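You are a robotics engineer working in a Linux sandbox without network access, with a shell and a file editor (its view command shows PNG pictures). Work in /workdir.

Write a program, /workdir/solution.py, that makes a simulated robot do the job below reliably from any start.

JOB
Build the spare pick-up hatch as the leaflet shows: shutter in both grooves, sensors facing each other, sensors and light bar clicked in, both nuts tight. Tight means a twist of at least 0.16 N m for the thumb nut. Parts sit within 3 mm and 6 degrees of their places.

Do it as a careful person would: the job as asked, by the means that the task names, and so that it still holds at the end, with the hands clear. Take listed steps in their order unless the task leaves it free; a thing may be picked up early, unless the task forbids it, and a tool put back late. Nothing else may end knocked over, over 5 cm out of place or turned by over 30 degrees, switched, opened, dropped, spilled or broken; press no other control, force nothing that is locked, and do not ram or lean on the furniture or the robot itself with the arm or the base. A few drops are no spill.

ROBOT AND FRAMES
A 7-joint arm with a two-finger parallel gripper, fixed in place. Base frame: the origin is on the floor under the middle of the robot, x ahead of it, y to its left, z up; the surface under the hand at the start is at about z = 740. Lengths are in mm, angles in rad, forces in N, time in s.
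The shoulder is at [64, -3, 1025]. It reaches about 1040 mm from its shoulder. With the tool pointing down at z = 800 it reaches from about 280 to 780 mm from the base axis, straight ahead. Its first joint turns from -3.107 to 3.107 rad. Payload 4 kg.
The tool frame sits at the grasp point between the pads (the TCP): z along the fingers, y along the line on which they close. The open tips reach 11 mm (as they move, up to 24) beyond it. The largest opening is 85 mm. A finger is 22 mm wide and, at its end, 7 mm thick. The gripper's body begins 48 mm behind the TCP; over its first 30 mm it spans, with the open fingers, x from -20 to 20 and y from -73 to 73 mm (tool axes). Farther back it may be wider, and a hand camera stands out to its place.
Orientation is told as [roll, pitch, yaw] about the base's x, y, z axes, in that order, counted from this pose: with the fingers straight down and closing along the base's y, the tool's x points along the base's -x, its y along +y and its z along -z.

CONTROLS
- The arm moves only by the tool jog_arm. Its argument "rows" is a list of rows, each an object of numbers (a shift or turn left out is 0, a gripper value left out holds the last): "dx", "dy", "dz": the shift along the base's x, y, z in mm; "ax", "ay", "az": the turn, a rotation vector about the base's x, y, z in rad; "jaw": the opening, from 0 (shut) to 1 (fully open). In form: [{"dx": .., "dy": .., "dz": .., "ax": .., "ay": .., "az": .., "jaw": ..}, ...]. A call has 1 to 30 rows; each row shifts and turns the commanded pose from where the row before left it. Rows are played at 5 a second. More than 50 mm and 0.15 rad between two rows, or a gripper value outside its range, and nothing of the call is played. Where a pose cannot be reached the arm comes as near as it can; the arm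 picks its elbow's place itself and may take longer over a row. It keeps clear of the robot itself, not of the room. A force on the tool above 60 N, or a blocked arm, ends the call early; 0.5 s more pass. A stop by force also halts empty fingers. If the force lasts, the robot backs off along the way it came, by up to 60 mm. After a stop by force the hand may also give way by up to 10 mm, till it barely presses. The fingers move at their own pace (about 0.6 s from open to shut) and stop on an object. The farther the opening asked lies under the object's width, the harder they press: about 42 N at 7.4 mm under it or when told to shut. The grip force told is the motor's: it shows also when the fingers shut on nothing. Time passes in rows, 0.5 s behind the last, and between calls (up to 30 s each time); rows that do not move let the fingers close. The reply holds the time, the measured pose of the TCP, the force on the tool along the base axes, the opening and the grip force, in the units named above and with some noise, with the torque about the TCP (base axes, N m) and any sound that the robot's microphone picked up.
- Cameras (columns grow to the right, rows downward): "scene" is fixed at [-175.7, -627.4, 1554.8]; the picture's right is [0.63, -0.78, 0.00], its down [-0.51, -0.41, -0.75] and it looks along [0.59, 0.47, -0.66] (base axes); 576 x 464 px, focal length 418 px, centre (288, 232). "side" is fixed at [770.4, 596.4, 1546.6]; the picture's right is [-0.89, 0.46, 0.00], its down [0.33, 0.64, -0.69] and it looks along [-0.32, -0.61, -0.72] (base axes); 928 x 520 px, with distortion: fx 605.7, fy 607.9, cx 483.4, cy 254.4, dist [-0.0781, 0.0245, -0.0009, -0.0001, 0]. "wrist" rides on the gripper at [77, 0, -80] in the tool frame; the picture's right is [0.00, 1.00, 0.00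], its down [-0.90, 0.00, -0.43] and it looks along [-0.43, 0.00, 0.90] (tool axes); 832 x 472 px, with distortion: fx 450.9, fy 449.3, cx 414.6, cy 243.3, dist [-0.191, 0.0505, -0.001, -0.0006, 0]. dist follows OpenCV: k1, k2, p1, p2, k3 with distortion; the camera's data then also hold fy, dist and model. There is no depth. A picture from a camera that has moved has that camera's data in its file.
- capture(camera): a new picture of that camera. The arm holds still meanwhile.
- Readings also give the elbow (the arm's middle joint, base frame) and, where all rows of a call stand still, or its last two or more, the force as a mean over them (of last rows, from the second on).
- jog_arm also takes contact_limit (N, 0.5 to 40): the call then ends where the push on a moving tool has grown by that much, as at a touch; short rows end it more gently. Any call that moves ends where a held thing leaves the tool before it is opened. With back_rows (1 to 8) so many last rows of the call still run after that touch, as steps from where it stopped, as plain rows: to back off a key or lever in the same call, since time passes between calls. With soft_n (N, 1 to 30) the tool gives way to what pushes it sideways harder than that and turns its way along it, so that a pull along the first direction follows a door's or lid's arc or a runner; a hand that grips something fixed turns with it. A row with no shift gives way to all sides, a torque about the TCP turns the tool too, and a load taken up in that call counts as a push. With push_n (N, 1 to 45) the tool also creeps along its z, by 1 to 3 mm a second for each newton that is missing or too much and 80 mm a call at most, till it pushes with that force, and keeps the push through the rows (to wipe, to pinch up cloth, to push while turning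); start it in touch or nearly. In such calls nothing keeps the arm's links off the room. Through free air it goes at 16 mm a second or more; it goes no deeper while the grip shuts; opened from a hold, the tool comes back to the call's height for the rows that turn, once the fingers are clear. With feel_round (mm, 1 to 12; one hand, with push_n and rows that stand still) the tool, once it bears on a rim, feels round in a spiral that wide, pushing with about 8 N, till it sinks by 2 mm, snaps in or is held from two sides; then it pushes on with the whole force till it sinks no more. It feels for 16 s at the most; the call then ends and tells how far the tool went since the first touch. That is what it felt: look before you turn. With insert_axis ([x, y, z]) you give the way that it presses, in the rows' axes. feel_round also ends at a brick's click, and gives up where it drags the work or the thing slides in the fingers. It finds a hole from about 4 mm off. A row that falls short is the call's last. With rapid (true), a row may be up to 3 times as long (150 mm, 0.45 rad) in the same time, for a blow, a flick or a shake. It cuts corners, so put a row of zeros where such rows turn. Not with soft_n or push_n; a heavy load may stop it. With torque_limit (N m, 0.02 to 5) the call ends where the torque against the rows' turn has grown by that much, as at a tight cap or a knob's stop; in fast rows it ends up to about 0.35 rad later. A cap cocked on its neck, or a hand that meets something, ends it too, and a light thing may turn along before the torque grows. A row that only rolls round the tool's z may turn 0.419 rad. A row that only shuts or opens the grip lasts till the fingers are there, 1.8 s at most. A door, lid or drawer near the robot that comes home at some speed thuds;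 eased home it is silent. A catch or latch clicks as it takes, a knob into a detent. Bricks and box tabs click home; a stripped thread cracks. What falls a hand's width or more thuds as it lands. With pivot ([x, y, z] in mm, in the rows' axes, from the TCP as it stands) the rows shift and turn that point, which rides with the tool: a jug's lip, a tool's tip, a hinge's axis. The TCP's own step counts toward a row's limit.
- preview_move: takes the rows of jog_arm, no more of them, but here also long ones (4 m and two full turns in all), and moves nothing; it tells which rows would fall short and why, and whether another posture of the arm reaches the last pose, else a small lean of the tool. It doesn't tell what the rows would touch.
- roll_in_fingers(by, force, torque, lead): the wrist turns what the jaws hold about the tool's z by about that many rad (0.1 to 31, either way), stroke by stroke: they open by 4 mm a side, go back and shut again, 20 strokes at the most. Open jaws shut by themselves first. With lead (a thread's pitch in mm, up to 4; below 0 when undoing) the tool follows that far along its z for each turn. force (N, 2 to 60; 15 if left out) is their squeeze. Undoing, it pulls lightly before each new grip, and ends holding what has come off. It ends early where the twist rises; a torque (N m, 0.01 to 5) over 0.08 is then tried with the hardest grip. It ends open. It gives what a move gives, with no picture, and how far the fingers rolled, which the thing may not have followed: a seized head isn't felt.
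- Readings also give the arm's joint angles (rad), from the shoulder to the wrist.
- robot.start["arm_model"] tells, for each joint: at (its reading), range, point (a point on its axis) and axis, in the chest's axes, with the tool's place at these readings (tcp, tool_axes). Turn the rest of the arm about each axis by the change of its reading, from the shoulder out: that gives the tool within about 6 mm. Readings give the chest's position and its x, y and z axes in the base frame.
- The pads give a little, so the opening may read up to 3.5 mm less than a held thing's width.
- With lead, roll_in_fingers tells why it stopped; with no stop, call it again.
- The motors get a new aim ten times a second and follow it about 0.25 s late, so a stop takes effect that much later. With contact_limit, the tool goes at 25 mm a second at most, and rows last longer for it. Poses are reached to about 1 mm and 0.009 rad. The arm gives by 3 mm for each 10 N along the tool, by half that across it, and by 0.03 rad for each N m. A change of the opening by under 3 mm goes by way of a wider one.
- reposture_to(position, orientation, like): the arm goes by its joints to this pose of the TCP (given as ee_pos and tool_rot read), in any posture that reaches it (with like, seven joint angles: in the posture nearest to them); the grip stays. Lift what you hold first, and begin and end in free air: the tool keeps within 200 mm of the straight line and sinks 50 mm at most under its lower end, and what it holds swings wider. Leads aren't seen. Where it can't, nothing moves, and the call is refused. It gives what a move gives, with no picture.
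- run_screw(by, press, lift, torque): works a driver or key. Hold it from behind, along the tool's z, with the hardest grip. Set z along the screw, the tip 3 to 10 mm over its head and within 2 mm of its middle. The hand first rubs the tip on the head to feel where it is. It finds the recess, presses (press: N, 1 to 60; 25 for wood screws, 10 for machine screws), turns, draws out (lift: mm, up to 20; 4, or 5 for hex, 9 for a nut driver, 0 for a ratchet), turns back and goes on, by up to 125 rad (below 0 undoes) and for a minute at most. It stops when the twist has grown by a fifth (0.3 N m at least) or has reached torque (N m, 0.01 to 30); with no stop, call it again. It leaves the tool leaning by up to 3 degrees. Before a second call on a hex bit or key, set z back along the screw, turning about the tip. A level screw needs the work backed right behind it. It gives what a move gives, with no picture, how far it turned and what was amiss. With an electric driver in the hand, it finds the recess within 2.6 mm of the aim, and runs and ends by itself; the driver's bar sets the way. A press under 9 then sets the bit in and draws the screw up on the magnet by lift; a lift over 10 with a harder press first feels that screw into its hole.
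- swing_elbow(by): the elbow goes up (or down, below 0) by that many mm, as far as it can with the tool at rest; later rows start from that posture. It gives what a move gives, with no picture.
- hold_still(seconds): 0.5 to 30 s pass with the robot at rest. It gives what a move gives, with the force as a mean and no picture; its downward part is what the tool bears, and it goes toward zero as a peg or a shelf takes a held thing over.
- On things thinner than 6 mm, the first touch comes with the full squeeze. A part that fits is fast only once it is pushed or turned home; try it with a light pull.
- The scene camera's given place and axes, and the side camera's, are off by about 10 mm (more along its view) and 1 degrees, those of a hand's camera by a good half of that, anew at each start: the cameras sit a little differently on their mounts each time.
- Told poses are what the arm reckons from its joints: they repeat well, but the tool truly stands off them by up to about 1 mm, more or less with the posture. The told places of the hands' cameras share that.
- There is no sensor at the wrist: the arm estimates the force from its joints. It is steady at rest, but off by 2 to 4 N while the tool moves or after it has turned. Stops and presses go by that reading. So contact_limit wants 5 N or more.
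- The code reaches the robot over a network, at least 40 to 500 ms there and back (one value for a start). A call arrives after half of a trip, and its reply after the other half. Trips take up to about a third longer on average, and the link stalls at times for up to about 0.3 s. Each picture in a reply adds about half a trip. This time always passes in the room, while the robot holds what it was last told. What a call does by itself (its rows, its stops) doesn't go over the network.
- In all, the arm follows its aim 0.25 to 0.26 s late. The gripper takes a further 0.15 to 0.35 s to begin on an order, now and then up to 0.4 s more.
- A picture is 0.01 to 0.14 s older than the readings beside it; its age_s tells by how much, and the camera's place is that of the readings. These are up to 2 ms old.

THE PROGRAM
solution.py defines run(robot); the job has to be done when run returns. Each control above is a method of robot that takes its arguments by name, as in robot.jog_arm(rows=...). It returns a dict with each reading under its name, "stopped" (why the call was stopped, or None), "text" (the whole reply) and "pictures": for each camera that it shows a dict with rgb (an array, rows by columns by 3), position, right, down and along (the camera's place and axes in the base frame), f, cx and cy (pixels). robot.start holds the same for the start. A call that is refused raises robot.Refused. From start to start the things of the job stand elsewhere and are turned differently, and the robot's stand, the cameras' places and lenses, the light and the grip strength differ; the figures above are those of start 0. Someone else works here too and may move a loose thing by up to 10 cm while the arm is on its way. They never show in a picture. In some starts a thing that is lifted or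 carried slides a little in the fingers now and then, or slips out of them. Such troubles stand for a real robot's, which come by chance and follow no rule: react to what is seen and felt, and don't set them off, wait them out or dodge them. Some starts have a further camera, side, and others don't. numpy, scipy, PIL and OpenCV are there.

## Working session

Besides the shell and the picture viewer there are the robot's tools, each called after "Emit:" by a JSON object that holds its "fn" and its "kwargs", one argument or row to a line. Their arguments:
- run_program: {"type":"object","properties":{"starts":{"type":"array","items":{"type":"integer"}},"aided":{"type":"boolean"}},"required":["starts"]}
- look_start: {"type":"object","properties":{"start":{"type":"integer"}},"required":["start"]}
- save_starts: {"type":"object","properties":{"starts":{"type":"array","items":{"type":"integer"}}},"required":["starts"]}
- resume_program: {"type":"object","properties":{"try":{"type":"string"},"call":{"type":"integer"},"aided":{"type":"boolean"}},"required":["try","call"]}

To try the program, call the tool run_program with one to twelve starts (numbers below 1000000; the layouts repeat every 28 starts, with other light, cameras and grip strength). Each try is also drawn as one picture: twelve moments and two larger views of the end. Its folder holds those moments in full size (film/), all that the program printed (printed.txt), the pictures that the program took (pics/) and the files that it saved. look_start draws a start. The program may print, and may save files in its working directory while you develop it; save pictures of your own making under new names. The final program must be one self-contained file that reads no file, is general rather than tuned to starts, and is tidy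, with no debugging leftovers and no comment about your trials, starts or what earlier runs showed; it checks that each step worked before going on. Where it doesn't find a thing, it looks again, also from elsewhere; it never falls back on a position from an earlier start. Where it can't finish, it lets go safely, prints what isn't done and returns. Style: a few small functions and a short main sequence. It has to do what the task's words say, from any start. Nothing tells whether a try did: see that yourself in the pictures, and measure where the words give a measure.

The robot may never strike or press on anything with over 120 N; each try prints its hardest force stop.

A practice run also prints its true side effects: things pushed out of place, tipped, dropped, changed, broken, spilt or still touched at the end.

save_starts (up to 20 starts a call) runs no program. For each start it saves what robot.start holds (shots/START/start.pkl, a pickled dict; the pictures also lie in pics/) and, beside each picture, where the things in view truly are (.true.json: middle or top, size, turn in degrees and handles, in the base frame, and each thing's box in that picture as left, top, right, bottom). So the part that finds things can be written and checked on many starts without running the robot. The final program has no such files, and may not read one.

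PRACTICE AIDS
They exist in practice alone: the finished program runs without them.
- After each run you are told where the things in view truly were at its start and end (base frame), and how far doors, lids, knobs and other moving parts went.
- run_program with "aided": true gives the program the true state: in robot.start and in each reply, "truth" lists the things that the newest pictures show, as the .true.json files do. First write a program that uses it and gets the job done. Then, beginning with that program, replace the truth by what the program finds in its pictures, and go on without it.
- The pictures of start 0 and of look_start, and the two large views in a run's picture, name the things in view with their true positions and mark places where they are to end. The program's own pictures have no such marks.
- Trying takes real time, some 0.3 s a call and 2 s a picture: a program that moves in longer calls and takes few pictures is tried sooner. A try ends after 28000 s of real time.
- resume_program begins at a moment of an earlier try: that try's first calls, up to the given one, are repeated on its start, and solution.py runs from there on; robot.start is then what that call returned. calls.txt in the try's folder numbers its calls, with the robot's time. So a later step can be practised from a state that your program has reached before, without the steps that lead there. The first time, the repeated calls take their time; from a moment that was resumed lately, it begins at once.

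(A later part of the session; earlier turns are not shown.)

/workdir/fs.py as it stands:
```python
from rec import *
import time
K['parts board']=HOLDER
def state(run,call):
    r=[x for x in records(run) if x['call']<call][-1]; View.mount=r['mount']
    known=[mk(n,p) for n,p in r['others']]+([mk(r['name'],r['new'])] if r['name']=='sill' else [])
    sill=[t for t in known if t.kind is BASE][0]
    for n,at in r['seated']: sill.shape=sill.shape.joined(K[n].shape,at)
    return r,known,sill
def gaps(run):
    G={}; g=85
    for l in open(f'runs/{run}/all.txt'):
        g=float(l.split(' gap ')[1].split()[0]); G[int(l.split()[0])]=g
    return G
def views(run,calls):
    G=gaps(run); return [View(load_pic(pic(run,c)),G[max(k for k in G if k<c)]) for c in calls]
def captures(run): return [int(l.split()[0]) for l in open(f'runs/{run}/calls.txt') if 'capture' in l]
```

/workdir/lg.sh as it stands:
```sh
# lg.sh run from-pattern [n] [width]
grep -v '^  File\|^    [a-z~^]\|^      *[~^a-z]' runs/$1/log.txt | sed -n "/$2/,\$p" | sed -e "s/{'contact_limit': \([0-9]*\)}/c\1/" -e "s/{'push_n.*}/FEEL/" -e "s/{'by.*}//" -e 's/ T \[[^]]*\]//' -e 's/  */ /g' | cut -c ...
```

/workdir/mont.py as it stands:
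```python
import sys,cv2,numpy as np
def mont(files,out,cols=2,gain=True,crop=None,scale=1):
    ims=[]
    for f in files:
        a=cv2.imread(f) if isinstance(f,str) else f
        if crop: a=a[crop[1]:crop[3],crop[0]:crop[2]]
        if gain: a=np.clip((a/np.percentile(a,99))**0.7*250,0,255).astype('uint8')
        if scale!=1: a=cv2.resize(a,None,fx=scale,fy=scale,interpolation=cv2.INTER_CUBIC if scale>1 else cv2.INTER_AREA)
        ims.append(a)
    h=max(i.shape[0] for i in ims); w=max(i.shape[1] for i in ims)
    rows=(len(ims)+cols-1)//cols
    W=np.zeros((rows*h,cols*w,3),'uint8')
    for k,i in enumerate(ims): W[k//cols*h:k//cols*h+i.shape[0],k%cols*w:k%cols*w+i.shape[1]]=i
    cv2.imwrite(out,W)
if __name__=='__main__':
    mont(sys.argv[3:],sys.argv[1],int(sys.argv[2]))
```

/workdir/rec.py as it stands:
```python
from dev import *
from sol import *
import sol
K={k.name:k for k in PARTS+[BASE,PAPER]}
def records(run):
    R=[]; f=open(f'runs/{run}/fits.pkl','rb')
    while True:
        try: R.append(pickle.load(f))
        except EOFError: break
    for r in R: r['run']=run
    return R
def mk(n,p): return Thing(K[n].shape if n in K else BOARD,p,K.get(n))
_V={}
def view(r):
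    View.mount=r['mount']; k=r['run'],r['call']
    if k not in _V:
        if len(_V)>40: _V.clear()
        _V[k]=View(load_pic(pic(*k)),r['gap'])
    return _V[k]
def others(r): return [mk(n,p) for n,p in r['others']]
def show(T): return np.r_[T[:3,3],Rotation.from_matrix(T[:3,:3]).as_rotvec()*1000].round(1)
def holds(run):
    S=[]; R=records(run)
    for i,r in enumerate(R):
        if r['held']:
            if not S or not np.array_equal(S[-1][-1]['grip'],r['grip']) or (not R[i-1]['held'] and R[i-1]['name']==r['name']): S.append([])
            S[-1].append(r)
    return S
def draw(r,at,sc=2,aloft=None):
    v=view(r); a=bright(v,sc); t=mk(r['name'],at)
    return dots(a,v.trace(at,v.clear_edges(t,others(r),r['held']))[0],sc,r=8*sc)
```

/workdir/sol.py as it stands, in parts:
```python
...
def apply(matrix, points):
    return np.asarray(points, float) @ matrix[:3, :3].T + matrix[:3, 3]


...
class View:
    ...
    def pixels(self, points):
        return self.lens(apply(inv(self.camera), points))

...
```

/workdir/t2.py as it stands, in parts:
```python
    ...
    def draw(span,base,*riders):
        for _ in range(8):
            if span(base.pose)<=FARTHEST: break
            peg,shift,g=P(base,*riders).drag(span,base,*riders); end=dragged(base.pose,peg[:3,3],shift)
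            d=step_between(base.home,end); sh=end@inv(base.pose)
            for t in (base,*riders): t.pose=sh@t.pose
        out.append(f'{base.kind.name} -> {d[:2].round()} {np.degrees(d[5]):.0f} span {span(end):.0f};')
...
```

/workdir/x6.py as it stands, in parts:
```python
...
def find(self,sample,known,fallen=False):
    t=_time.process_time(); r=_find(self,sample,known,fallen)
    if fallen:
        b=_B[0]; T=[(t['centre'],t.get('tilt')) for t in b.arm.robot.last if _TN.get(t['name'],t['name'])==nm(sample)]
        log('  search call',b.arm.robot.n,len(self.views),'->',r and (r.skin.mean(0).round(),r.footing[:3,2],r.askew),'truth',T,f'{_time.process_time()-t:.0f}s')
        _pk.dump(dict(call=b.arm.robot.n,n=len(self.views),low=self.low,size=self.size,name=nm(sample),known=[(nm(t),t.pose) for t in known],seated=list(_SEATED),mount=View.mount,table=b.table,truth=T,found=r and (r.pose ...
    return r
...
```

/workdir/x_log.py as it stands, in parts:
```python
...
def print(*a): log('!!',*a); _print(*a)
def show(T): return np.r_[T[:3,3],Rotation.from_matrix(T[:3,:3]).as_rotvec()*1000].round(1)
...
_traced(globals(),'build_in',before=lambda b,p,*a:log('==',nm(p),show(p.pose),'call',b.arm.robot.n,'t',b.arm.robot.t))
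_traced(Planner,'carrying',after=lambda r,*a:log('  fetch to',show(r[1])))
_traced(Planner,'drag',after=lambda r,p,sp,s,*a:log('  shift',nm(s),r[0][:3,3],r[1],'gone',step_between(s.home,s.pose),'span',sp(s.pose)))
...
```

```bash
cd /workdir && sed -i "s/after=lambda r,\*a:log('  fetch to',show(r\[1\])))/after=lambda r,*a:log('  fetch to',r and show(r[1])))/" x_log.py && for r in 33 41 50 55; do echo "--- $r"; grep 'DROP\|search call\|^!! .*[^d]$\|wall' runs/028_start$r/log.txt | sed -e 's/array//g' -e 's/\.0//g' -e 's/  */ /g' -e 's/-0\./0/g' -e 's/\.,/,/g' -e 's/search call //' | cut -c1-170; done
```

```text
--- 33
DROP at [808. 235. 941.] ['thud']
 42 3 -> (([859, 199, 750.]), ([0, 0, 1.]), False) truth [([861, 200, 746], 0)] 15s
 48 3 -> (([859, 199, 750.]), ([0, 0, 1.]), False) truth [([861, 200, 746], 0)] 14s
DROP at [337. 330. 841.] []
 85 3 -> (([417, 297, 765.]), ([0, 0, 1.]), True) truth [([542, 88, 747], 0), ([416, 297, 761], 16)] 16s
 91 3 -> (([424, 290, 759.]), ([0, 0, -1.]), True) truth [([542, 88, 747], 0), ([416, 297, 761], 16)] 12s
DROP at [509. 157. 841.] []
 133 3 -> (([427, 240, 749.]), ([0, 0, 1.]), False) truth [([539, 88, 747], 0), ([427, 239, 747], 0)] 14s
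 139 3 -> (([427, 240, 749.]), ([0, 0, 1.]), False) truth [([539, 88, 747], 0), ([427, 239, 747], 0)] 12s
!! sender: the fingers missed it
 189 3 -> (([275, 517, 757.]), ([0, 0, 1.]), False) truth [([276, 517, 756], 0)] 10s
 195 3 -> (([276, 517, 757.]), ([0, 0, 1.]), False) truth [([276, 517, 756], 0)] 10s
DROP at [286. 312. 816.] ['thud']
 216 3 -> None truth [([152, 76, 58], 90)] 10s
 234 9 -> (([ 399, -380, 750.]), ([0, 1, 0.]), False) truth [([152, 76, 58], 90)] 33s
 242 3 -> None truth [([152, 76, 58], 90)] 7s
 260 9 -> None truth [([152, 76, 58], 90)] 34s
 279 9 -> None truth [([152, 76, 58], 90)] 33s
!! GIVEN UP sender no sender is to be seen
DROP at [194. 434. 941.] ['thud']
 299 3 -> (([249, 292, 752.]), ([1, 0, 0.]), False) truth [([249, 290, 752], 81)] 11s
 305 3 -> (([249, 292, 752.]), ([-1, 0, 0]), False) truth [([249, 290, 752], 81)] 11s
 329 3 -> (([431, 238, 752.]), ([-1, 0, 0]), False) truth [([431, 238, 752], 81)] 10s
 335 3 -> (([431, 237, 752.]), ([1, 0, 0.]), False) truth [([431, 238, 752], 81)] 9s
 360 3 -> (([458, 207, 757.]), ([0, 0, 1.]), False) truth [([457, 205, 756], 0)] 9s
 366 3 -> (([458, 207, 757.]), ([0, 0, 1.]), False) truth [([457, 205, 756], 0)] 8s
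DROP at [ 195. 607. 1124.] ['snap']
DROP at [ 244. 451. 1122.] ['thud']
 427 3 -> (([362, 455, 766.]), ([0, 1, 0.]), True) truth [([146, 698, 832], 0), ([362, 457, 765], 90)] 15s
 433 3 -> (([361, 455, 766.]), ([0, 1, 0.]), True) truth [([146, 698, 832], 0), ([362, 457, 765], 90)] 15s
 474 3 -> (([487, 243, 753.]), ([0, 1, 0.]), False) truth [([242, 381, 833], 0), ([490, 239, 752], 90)] 15s
 480 3 -> (([487, 243, 753.]), ([0, 1, 0.]), False) truth [([242, 381, 833], 0), ([490, 239, 752], 90)] 15s
 501 3 -> (([427, 213, 753.]), ([0, 1, 0.]), False) truth [([242, 381, 833], 0), ([430, 209, 752], 90)] 15s
 507 3 -> (([428, 213, 753.]), ([0, 1, 0.]), False) truth [([242, 381, 833], 0), ([430, 209, 752], 90)] 16s
 530 3 -> (([457, 208, 821.]), ([0, 0, 1.]), False) truth [([242, 381, 833], 0), ([459, 209, 820], 0)] 15s
 536 3 -> (([457, 208, 821.]), ([0, 0, 1.]), False) truth [([242, 381, 833], 0), ([459, 209, 820], 0)] 15s
!! door guide: stopped in row 7: the held thing left the tool; the commanded pose is now the measured one
DROP at [529. 208. 994.] ['thud']
 612 3 -> (([526, 202, 756.]), ([0, 0, 1.]), False) truth [([526, 200, 751], 0)] 40s
 618 3 -> (([526, 202, 756.]), ([0, 0, 1.]), False) truth [([526, 200, 751], 0)] 36s
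!! head bar: it does not sit in its place
DROP at [238. 381. 995.] ['thud']
 677 3 -> (([226, 472, 747.]), ([0, 0, 1.]), False) truth [([226, 471, 746], 0), ([174, 435, 746], 0)] 12s
 683 3 -> (([227, 472, 747.]), ([0, 0, 1.]), False) truth [([226, 471, 746], 0), ([174, 435, 746], 0)] 11s
DROP at [238. 381. 994.] ['thud']
 702 3 -> (([-42, 227, 753.]), ([0, 1, 0.]), False) truth [([226, 471, 746], 0), ([119, 194, 52], 180)] 12s
 708 3 -> (([148, 236, 753.]), ([1, 0, 0.]), False) truth [([226, 471, 746], 0), ([119, 194, 52], 180)] 10s
!! thumb nut: stopped in row 9: the held thing left the tool; the commanded pose is now the measured one
!! thumb nut: it is not where it was seen
 740 3 -> (([259, 136, 753.]), ([-1, 0, 0]), False) truth [([228, 471, 746], 0), ([119, 194, 52], 180)] 13s
 746 3 -> (([ 80, -33, 753.]), ([1, 0, 0.]), False) truth [([228, 471, 746], 0), ([119, 194, 52], 180)] 11s
!! thumb nut: the arm did not get where it was sent
!! thumb nut: the arm did not get where it was sent
!! thumb nut: the arm did not get where it was sent
!! GIVEN UP thumb nut stopped in row 2: the arm was blocked (arm near the robot's body); the commanded pose is now the measured one
DROP at [367. 443. 978.] ['thud']
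 793 3 -> None truth [([395, 413, 768], 90)] 17s
 812 9 -> (([395, 413, 767.]), ([0, 1, 0.]), True) truth [([395, 413, 768], 90)] 63s
 818 3 -> (([395, 413, 768.]), ([0, -1, 0]), True) truth [([395, 413, 768], 90)] 15s
wall 3421 sim 2116.7 cpu 785 calls 818 pics 256
--- 41
DROP at [430. -69. 822.] []
DROP at [427. 23. 862.] ['thud']
 79 3 -> (([446, 29, 769.]), ([0, 0, -1.]), True) truth [([428, 27, 766], 7), ([624, -499, 747], 0)] 16s
 85 3 -> None truth [([428, 27, 766], 7), ([624, -499, 747], 0)] 11s
 103 9 -> None truth [([428, 27, 766], 7), ([624, -499, 747], 0)] 49s
 122 9 -> (([ 326, -649, 747.]), ([0, 0, -1.]), False) truth [([428, 27, 766], 7), ([624, -499, 747], 0)] 47s
 129 3 -> None truth [([428, 27, 766], 7), ([624, -499, 747], 0)] 8s
 147 9 -> None truth [([428, 27, 766], 7), ([624, -499, 747], 0)] 48s
!! GIVEN UP cup rail no cup rail is to be seen
DROP at [ 616. -469. 1000.] ['thud']
 169 3 -> (([ 628, -501, 747.]), ([0, 0, 1.]), False) truth [([428, 27, 766], 7), ([627, -501, 747], 0)] 14s
 175 3 -> (([ 628, -501, 747.]), ([0, 0, 1.]), False) truth [([428, 27, 766], 7), ([627, -501, 747], 0)] 11s
DROP at [428. 61. 806.] []
 212 3 -> (([428, 61, 771.]), ([0, 0, 1.]), True) truth [([428, 60, 770], 0)] 12s
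 218 3 -> (([428, 62, 771.]), ([0, 0, 1.]), True) truth [([428, 60, 770], 0)] 11s
 240 3 -> (([580, 31, 756.]), ([0, 0, 1.]), False) truth [([578, 32, 756], 0)] 11s
 246 3 -> (([580, 31, 756.]), ([0, 0, 1.]), False) truth [([578, 32, 756], 0)] 11s
DROP at [441. -54. 920.] ['thud']
 291 3 -> (([401, 66, 770.]), ([0, 0, 1.]), True) truth [([400, 67, 769], 0)] 11s
 297 3 -> (([401, 65, 770.]), ([0, 0, 1.]), True) truth [([400, 67, 769], 0)] 12s
 318 3 -> (([580, 29, 756.]), ([0, 0, 1.]), False) truth [([579, 31, 756], 0)] 10s
 324 3 -> (([580, 29, 756.]), ([0, 0, 1.]), False) truth [([579, 31, 756], 0)] 9s
DROP at [ 510. 83. 1120.] ['thud']
 366 3 -> (([384, 163, 752.]), ([0, 1, 0.]), False) truth [([390, 167, 761], 95), ([435, 196, 832], 0)] 15s
 372 3 -> (([391, 169, 752.]), ([0, -1, 0]), False) truth [([390, 167, 761], 95), ([435, 196, 832], 0)] 15s
DROP at [ 507. 82. 1120.] ['thud']
 392 3 -> (([558, 92, 760.]), ([-1, 0, 0]), True) truth [([390, 167, 761], 95), ([559, 92, 762], 97)] 14s
 398 3 -> (([559, 92, 759.]), ([-1, 0, 0]), True) truth [([390, 167, 761], 95), ([559, 92, 762], 97)] 14s
!! door guide: it is not where it was seen
 409 3 -> (([384, 162, 752.]), ([0, 1, 0.]), False) truth [([390, 167, 761], 95), ([559, 92, 762], 97)] 13s
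 415 3 -> (([391, 169, 752.]), ([0, -1, 0]), False) truth [([390, 167, 761], 95), ([559, 92, 762], 97)] 13s
 436 3 -> (([761, -27, 752.]), ([0, 1, 0.]), False) truth [([390, 167, 761], 95), ([761, -30, 752], 90)] 12s
 442 3 -> (([761, -34, 752.]), ([0, -1, 0]), False) truth [([390, 167, 761], 95), ([761, -30, 752], 90)] 14s
 464 3 -> (([ 401, -386, 752.]), ([0, 1, 0.]), False) truth [([390, 167, 761], 95), ([400, -390, 752], 90)] 14s
 470 3 -> (([ 401, -386, 752.]), ([0, 1, 0.]), False) truth [([390, 167, 761], 95), ([400, -390, 752], 90)] 14s
 493 3 -> (([ 330, -426, 820.]), ([0, 0, 1.]), False) truth [([390, 167, 761], 95), ([332, -428, 820], 0)] 14s
 499 3 -> (([ 330, -426, 820.]), ([0, 0, 1.]), False) truth [([390, 167, 761], 95), ([332, -428, 820], 0)] 14s
!! door guide: it is not where it was seen
 532 3 -> (([392, 171, 752.]), ([0, -1, 0]), False) truth [([390, 167, 761], 95), ([510, 73, 833], 0)] 15s
 538 3 -> (([386, 163, 752.]), ([0, 1, 0.]), False) truth [([390, 167, 761], 95), ([510, 73, 833], 0)] 16s
!! door guide: it is not where it was seen
 549 3 -> (([393, 171, 752.]), ([0, -1, 0]), False) truth [([390, 167, 761], 95), ([510, 73, 833], 0)] 15s
 555 3 -> (([391, 169, 752.]), ([0, -1, 0]), False) truth [([390, 167, 761], 95), ([510, 73, 833], 0)] 15s
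!! door guide: it is not where it was seen
 566 3 -> (([385, 162, 752.]), ([0, 1, 0.]), False) truth [([390, 167, 761], 95), ([510, 73, 833], 0)] 15s
 572 3 -> (([391, 169, 752.]), ([0, -1, 0]), False) truth [([390, 167, 761], 95), ([510, 73, 833], 0)] 15s
!! door guide: it is not where it was seen
 583 3 -> (([385, 162, 752.]), ([0, 1, 0.]), False) truth [([390, 167, 761], 95), ([510, 73, 833], 0)] 15s
 589 3 -> (([391, 169, 752.]), ([0, -1, 0]), False) truth [([390, 167, 761], 95), ([510, 73, 833], 0)] 16s
!! door guide: it is not where it was seen
 600 3 -> (([385, 162, 752.]), ([0, 1, 0.]), False) truth [([390, 167, 761], 95), ([510, 73, 833], 0)] 16s
 606 3 -> (([391, 169, 752.]), ([0, -1, 0]), False) truth [([390, 167, 761], 95), ([510, 73, 833], 0)] 16s
!! door guide: it is not where it was seen
 617 3 -> (([384, 163, 752.]), ([0, 1, 0.]), False) truth [([390, 167, 761], 95), ([510, 73, 833], 0)] 17s
 623 3 -> (([391, 169, 752.]), ([0, -1, 0]), False) truth [([390, 167, 761], 95), ([510, 73, 833], 0)] 17s
!! GIVEN UP door guide the door guide could not be put in its place
wall 2493 sim 1751.4 cpu 765 calls 624 pics 207
--- 50
DROP at [607. 52. 981.] ['thud']
DROP at [498. 344. 893.] ['thud']
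 76 3 -> (([509, 350, 760.]), ([0, 1, 0.]), True) truth [([510, 353, 764], 57), ([669, 401, 747], 0)] 15s
 82 3 -> (([509, 350, 760.]), ([0, 1, 0.]), True) truth [([510, 353, 764], 57), ([669, 401, 747], 0)] 11s
wall 352 sim 192.5 cpu 111 calls 82 pics 27
--- 55
DROP at [460. 222. 930.] []
!! bay grid: stopped in row 8: the held thing left the tool; the commanded pose is now the measured one
 63 3 -> (([690, -52, 749.]), ([0, 0, 1.]), False) truth [([693, -50, 746], 0)] 15s
 69 3 -> (([690, -52, 749.]), ([0, 0, 1.]), False) truth [([693, -50, 746], 0)] 13s
DROP at [481. 346. 939.] ['thud']
 105 3 -> (([559, 420, 748.]), ([0, -1, 0]), False) truth [([559, 422, 748], 90), ([843, 87, 747], 0)] 14s
 111 3 -> (([559, 420, 748.]), ([0, -1, 0]), False) truth [([559, 422, 748], 90), ([843, 87, 747], 0)] 12s
DROP at [ 417. 280. 1020.] ['thud']
 133 3 -> (([459, 283, 771.]), ([0, 0, -1.]), True) truth [([559, 422, 748], 90), ([460, 285, 769], 11)] 14s
 139 3 -> (([459, 282, 769.]), ([0, 0, 1.]), True) truth [([559, 422, 748], 90), ([460, 285, 769], 11)] 11s
 162 3 -> (([311, 358, 790.]), ([1, 0, 0.]), False) truth [([311, 360, 790], 90), ([460, 285, 769], 11)] 15s
 168 3 -> (([311, 358, 790.]), ([1, 0, 0.]), False) truth [([311, 360, 790], 90), ([460, 285, 769], 11)] 11s
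 193 3 -> (([460, 419, 748.]), ([0, 0, 1.]), False) truth [([460, 421, 747], 0), ([460, 285, 769], 11)] 15s
 199 3 -> (([460, 419, 748.]), ([0, 0, 1.]), False) truth [([460, 421, 747], 0), ([460, 285, 769], 11)] 12s
 238 3 -> (([460, 30, 748.]), ([0, 0, 1.]), False) truth [([393, 286, 760], 0), ([461, 31, 747], 0)] 16s
 244 3 -> (([460, 29, 748.]), ([0, 0, 1.]), False) truth [([393, 286, 760], 0), ([461, 31, 747], 0)] 12s
DROP at [142. 403. 920.] ['thud']
 282 3 -> (([ 91, 404, 756.]), ([0, 0, 1.]), False) truth [([91, 406, 756], 0)] 11s
 288 3 -> (([ 91, 404, 756.]), ([0, 0, 1.]), False) truth [([91, 406, 756], 0)] 11s
DROP at [554. 139. 920.] ['thud']
 331 3 -> (([381, 236, 765.]), ([-1, 0, 0]), True) truth [([385, 238, 767], 81)] 10s
 337 3 -> (([380, 237, 764.]), ([-1, 0, 0]), True) truth [([385, 238, 767], 81)] 9s
 359 3 -> (([462, 60, 749.]), ([0, -1, 0]), False) truth [([465, 61, 749], 90)] 9s
 365 3 -> (([462, 59, 749.]), ([0, -1, 0]), False) truth [([465, 61, 749], 90)] 9s
 388 3 -> (([458, 60, 756.]), ([0, 0, 1.]), False) truth [([461, 61, 756], 0)] 9s
 394 3 -> (([458, 60, 756.]), ([0, 0, 1.]), False) truth [([461, 61, 756], 0)] 9s
DROP at [ 413. 377. 1101.] ['snap']
 437 3 -> (([492, 454, 752.]), ([0, 1, 0.]), False) truth [([493, 459, 752], 90), ([229, 466, 832], 0)] 12s
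 443 3 -> (([492, 453, 752.]), ([0, 1, 0.]), False) truth [([493, 459, 752], 90), ([229, 466, 832], 0)] 14s
DROP at [ 404. 385. 1121.] ['thud']
 484 3 -> (([547, 420, 752.]), ([0, 1, 0.]), False) truth [([551, 421, 752], 90), ([228, 466, 832], 0)] 14s
 490 3 -> (([546, 420, 752.]), ([0, 1, 0.]), False) truth [([551, 421, 752], 90), ([228, 466, 832], 0)] 17s
 512 3 -> (([428, 86, 752.]), ([0, 1, 0.]), False) truth [([432, 91, 752], 90), ([228, 466, 832], 0)] 15s
 518 3 -> (([428, 86, 752.]), ([0, 1, 0.]), False) truth [([432, 91, 752], 90), ([228, 466, 832], 0)] 16s
 540 3 -> (([456, 60, 820.]), ([0, 0, 1.]), False) truth [([462, 62, 820], 180), ([228, 466, 832], 0)] 14s
 546 3 -> (([456, 61, 820.]), ([0, 0, 1.]), False) truth [([462, 62, 820], 180), ([228, 466, 832], 0)] 16s
!! door guide: it has slipped out of the fingers
!! shutter: it does not go into its place
!! shutter: it is not where it was seen
!! shutter: it does not go into its place
!! shutter: stopped in row 30: the held thing left the tool; the commanded pose is now the measured one
 684 3 -> None truth [([491, 298, 770], 86)] 24s
 702 9 -> None truth [([491, 298, 770], 86)] 109s
 721 9 -> None truth [([491, 298, 770], 86)] 114s
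 740 9 -> None truth [([491, 298, 770], 86)] 106s
!! GIVEN UP shutter no shutter is to be seen
DROP at [548. 224. 994.] ['thud']
 761 3 -> None truth [([572, 27, 751], 180)] 40s
 779 9 -> None truth [([572, 27, 751], 180)] 156s
 798 9 -> (([ 754, -407, 753.]), ([0, 1, 0.]), False) truth [([572, 27, 751], 180)] 162s
 805 3 -> None truth [([572, 27, 751], 180)] 24s
 823 9 -> (([ 745, -401, 753.]), ([0, 1, 0.]), False) truth [([572, 27, 751], 180)] 149s
 830 3 -> None truth [([572, 27, 751], 180)] 24s
!! GIVEN UP head bar no head bar is to be seen
wall 3756 sim 2300.5 cpu 1404 calls 831 pics 260
```

```bash
cd /workdir && grep -n '== door\|== shutter' runs/028_start55/log.txt | cut -c1-100; sh lg.sh 028_start55 'call 546' 78 180 | grep -v '^ take\|search'
```

```text
151:== door guide [  190.6   545.1   752.1     0.1    -0.4 -2522.1] call 418 t 1119.6
160:== door guide [  228.9   464.8   752.     -0.4    -0.1 -2878.4] call 443 t 1176.8
168:== door guide [  572.2   445.8   751.9  1139.  -1312.5 -1312.5] call 463 t 1228.8
205:== door guide [  228.4   465.    752.2    -0.3    -1.2 -2881.1] call 569 t 1552.7
217:== shutter [  269.2   533.4   751.5    23.8   -15.2 -1124.2] call 592 t 1595.0
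234:== shutter [  271.2   539.3   777.4    20.9   -18.5 -1128.9] call 623 t 1653.3
239:== shutter [  269.4   535.4   751.5    22.7   -14.1 -1121.6] call 634 t 1670.0
256:== shutter [  268.4   536.4   755.1    20.1    -5.6 -1126.1] call 665 t 1731.8
found again door guide call 546 [ 459.9 60.6 739.9 -1.2 -0.8 -3126.7] up [0. 0. 1.] askew False [([462.0, 62.0, 820.0], 180, [740.0, 900.0]), ([228.0, 466.0, 832.0], 0, [752.0, 912
 #550 fit door guide 0.96 [ -0.3 -0.6 0.1 0. 0.1 -19.5] true-est [ 1.7 -0.7 0.1] tilt 180
 #554 memo 0.71 307 [ 0.5 0.2 -0.9] true-est [ 1.5 -1.1 0.2] tilt 180
 #558 hold [ 0. -0.1 0.4] true-est [ 0.4 0.6 -0.1] tilt 180
 #558 fit sill 0.85 [ 0.7 0.3 0.1 -0. -0.5 -1.8] true-est [ 1.1 0.6 -0.3] tilt 0
 #561 hold [ 0. -0.1 0.5] true-est [0.7 0.8 0. ] tilt 180
 lower to 171: 178.3 [ 0.2 -0. 178.3 1. 2.3 -1.3] F [-0.6, -0.2, 1.2]
 #562 jog_ 3 FEEL 1541.6 [412.2, 378.2, 1005.2] F [-2.5, 0.6, -1.1] gap 24.0 30.9 the tool went since the first touch: [-2.6, 1.1, -80.0]
 #564 hold [ 0. -0.1 0.7] true-est [ 0.2 1. -0.5] tilt 179
 lower to 171: 98.0 [ -0.3 0.8 97.8 12.3 -15.1 5.6] F [1.3, -0.3, -0.2]
 #566 hold [ 0. 0.2 -0.2] true-est [1. 0.3 0.1] tilt 179
 lower to -3: 0.6 [ 0.5 1.4 0.4 10.8 -16.1 4.7] F [4.5, -0.3, 0.2]
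 #569 fit sill 0.86 [-0.5 0.1 0.1 -1.3 -0.7 -0.9] true-est [ 0.6 0.5 -0.3] tilt 0
 #569 fit door guide 0.90 [-0.2 0.4 0.2 -0.2 0.4 1.4] true-est [ 0.5 0.8 -0.3] tilt 180
 seated [-140.2 65.4 12.8 -0.2 0.4 1.4]
== door guide [ 228.4 465. 752.2 -0.3 -1.2 -2881.1] call 569 t 1552.7
 #572 fit door guide 0.90 [ 0.1 -0.9 0. 0.1 0.2 2.2] true-est [ 0.1 -0.1 0.2] tilt 0
 #576 memo 0.77 333 [-0.3 -0. 1. ] true-est [ 0.3 -0.1 0.3] tilt 0
 #579 hold [ 0. -0. -0.2] true-est [ 0.7 -0.6 0.6] tilt 0
 #579 fit sill 0.94 [-0.5 -0.8 0. -1. 1.2 2.3] true-est [ 1.3 -0.3 -0.4] tilt 0
 #582 hold [ 0. -0. -0.4] true-est [ 1.1 -0.4 0.9] tilt 0
 lower to 171: 170.4 [ 0.2 0.2 170.4 1.4 3.3 0.8] F [-0.9, -1.7, -0.7]
 #583 jog_ 30 c8 1580.5 [621.1, 190.8, 1024.2] F [1.3, -0.8, -0.3] gap 0.0 24.1 heard: thud stopped in row 15: the held thing left the tool
!! door guide: it has slipped out of the fingers
found again door guide call 592 [ 619.5 189.4 752.7 0.2 2. 2410.5] up [0. 0. 1.] askew False [([414.0, 380.0, 833.0], 180, [753.0, 913.0]), ([621.0, 191.0, 833.0], 0, [753.0, 913.0
 seated [ 140.1 64.7 12.8 2.5 -0.9 -3134.3]
== shutter [ 269.2 533.4 751.5 23.8 -15.2 -1124.2] call 592 t 1595.0
 #595 fit shutter 0.66 [-5.3 4.5 -0.1 -0.2 -0. -1.4] true-est [-4.3 -1.1 -0.5] tilt 0
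 #599 memo 0.96 462 [-0. 0. -0.] true-est [-4.4 -1.2 -0.7] tilt 0
 #603 hold [ 0. 0. -0.] true-est [-5.5 -1.1 -0.8] tilt 1
 #603 fit sill 0.90 [-0.5 0.7 0.1 -0.3 1.1 -0.3] true-est [ 0.2 -0.7 -0.3] tilt 0
 #606 hold [0. 0.1 0. ] true-est [-5.6 -1.5 -0.4] tilt 1
 lower to 146: 158.9 [ -0.9 -0.5 158.8 -4.4 0.5 2.4] F [2.5, -1.2, -2.3]
 #608 hold [0. 0. 0.1] true-est [-4.9 -1.4 -0.9] tilt 0
 #608 fit sill 0.92 [-0. 0.1 0.1 -0.4 1. -0.4] true-est [ 0.2 -0.6 -0.3] tilt 0
 #611 hold [ 0. -0. 0.3] true-est [-5.1 -0.5 -0.2] tilt 0
 lower to 146: 159.1 [ -0.4 0.9 159.1 6.9 0. 2.3] F [1.3, -2.7, -2.5]
 #613 hold [0. 0. 0.3] true-est [-5. -1. -0.4] tilt 0
 #613 fit sill 0.90 [ 0.2 -0.1 0.1 -0.4 1. 0.3] true-est [ 0. -0.7 -0.3] tilt 0
 #616 hold [0. 0. 0.3] true-est [-4.7 -1.7 -0.5] tilt 1
 lower to 146: 159.7 [ 0.6 0.5 157.6 -3.2 -15.4 1.4] F [1.1, -2.5, -3.5]
!! shutter: it does not go into its place
== shutter [ 271.2 539.3 777.4 20.9 -18.5 -1128.9] call 623 t 1653.3
 #626 fit shutter 0.50 [ 3.3 -3.3 0. 4.1 0.2 2.8] true-est [ 0.4 0.8 25.3] tilt 1
!! shutter: it is not where it was seen
found again shutter call 634 [ 269.4 535.4 751.5 22.7 -14.1 -1121.6] up [0. 0. 1.] askew False [([268.0, 535.0, 828.0], 1, [752.0, 904.0])]
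== shutter [ 269.4 535.4 751.5 22.7 -14.1 -1121.6] call 634 t 1670.0
 #637 fit shutter 0.94 [-0.6 -0.6 -0. -3.6 -0. -2.5] true-est [-0.4 0.8 -0.6] tilt 1
 #641 memo 0.91 510 [-0. 0. 0.] true-est [-0.3 0.7 -0.5] tilt 1
 #645 hold [ 0. 0. -0.1] true-est [-0.3 -0.9 -0.1] tilt 0
 #645 fit sill 0.92 [-0.4 -0.2 0.1 -0.4 0.9 0. ] true-est [ 0.4 -0.9 -0.3] tilt 0
 #648 hold [-0. 0.1 -0.2] true-est [-1.5 -1.2 0. ] tilt 1
 lower to 146: 158.1 [ 2.8 0.3 157.3 1.9 -6.6 -1. ] F [0.0, -0.7, -2.0]
 #650 hold [-0. 0. -0.1] true-est [-1.8 -0.8 0.2] tilt 1
 #650 fit sill 0.90 [ 0.3 0.3 0.1 -0.4 1.1 -0.1] true-est [ 0.1 -0.6 -0.3] tilt 0
 #653 hold [-0. -0.1 0.2] true-est [-3.1 -0.9 0.1] tilt 3
 lower to 146: 154.5 [ -0.6 -0.6 153.3 0. -8.8 4.2] F [1.3, -1.0, 1.2]
 #655 hold [ 0. -0.1 0.3] true-est [-2.9 -1.6 -0.9] tilt 2
 #655 fit sill 0.92 [-0.1 -0.2 0.1 -0.5 1.1 -0.3] true-est [ 0.2 -0.8 -0.3] tilt 0
 #658 hold [ 0. -0. 0.3] true-est [-2.8 -0.3 -0.1] tilt 2
 lower to 146: 155.5 [ -0.4 0.7 155.1 -0.8 2.8 4.8] F [2.5, -1.8, -1.1]
!! shutter: it does not go into its place
== shutter [ 268.4 536.4 755.1 20.1 -5.6 -1126.1] call 665 t 1731.8
 #668 fit shutter 0.66 [ 8.2 0.1 -0.3 6.9 -1. 3.8] true-est [5.2 1. 2.8] tilt 2
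 #672 memo 0.78 536 [ 0. 0. -0.1] true-est [5.6 1.1 2.8] tilt 2
 #674 jog_ 30 1748.9 [469.1, 361.6, 1120.4] F [2.7, -3.9, 0.1] gap 0.0 23.7 heard: thud stopped in row 30: the held thing left the tool
!! shutter: stopped in row 30: the held thing left the tool; the commanded pose is now the measured one
```

```bash
cd /workdir && cat > t21.py <<'E'
from fs import *
from mont import mont
R=records('028_start55'); ims=[]
for c in (595,637,668):
    r=[x for x in R if x['call']==c][0]; a=draw(r,r['new']); v=view(r); u=v.pixels(apply(r['new'],[(0,0,152)]))[0]
    ims.append(a[:760,int(u[0]*2)-170:int(u[0]*2)+170])
    print(c,show(inv(v.tool)@r['new']))
mont(ims,'v/a.png',3,gain=False)
E
python t21.py
```

```text
595 [ -49.6    7.9  216.8   -1.8 3139.3  -36.2]
637 [ -54.5    2.8  216.2   -9.4 3139.3  -29.6]
668 [  -61.9     1.7   216.5     8.9 -3133.4    32.2]
```

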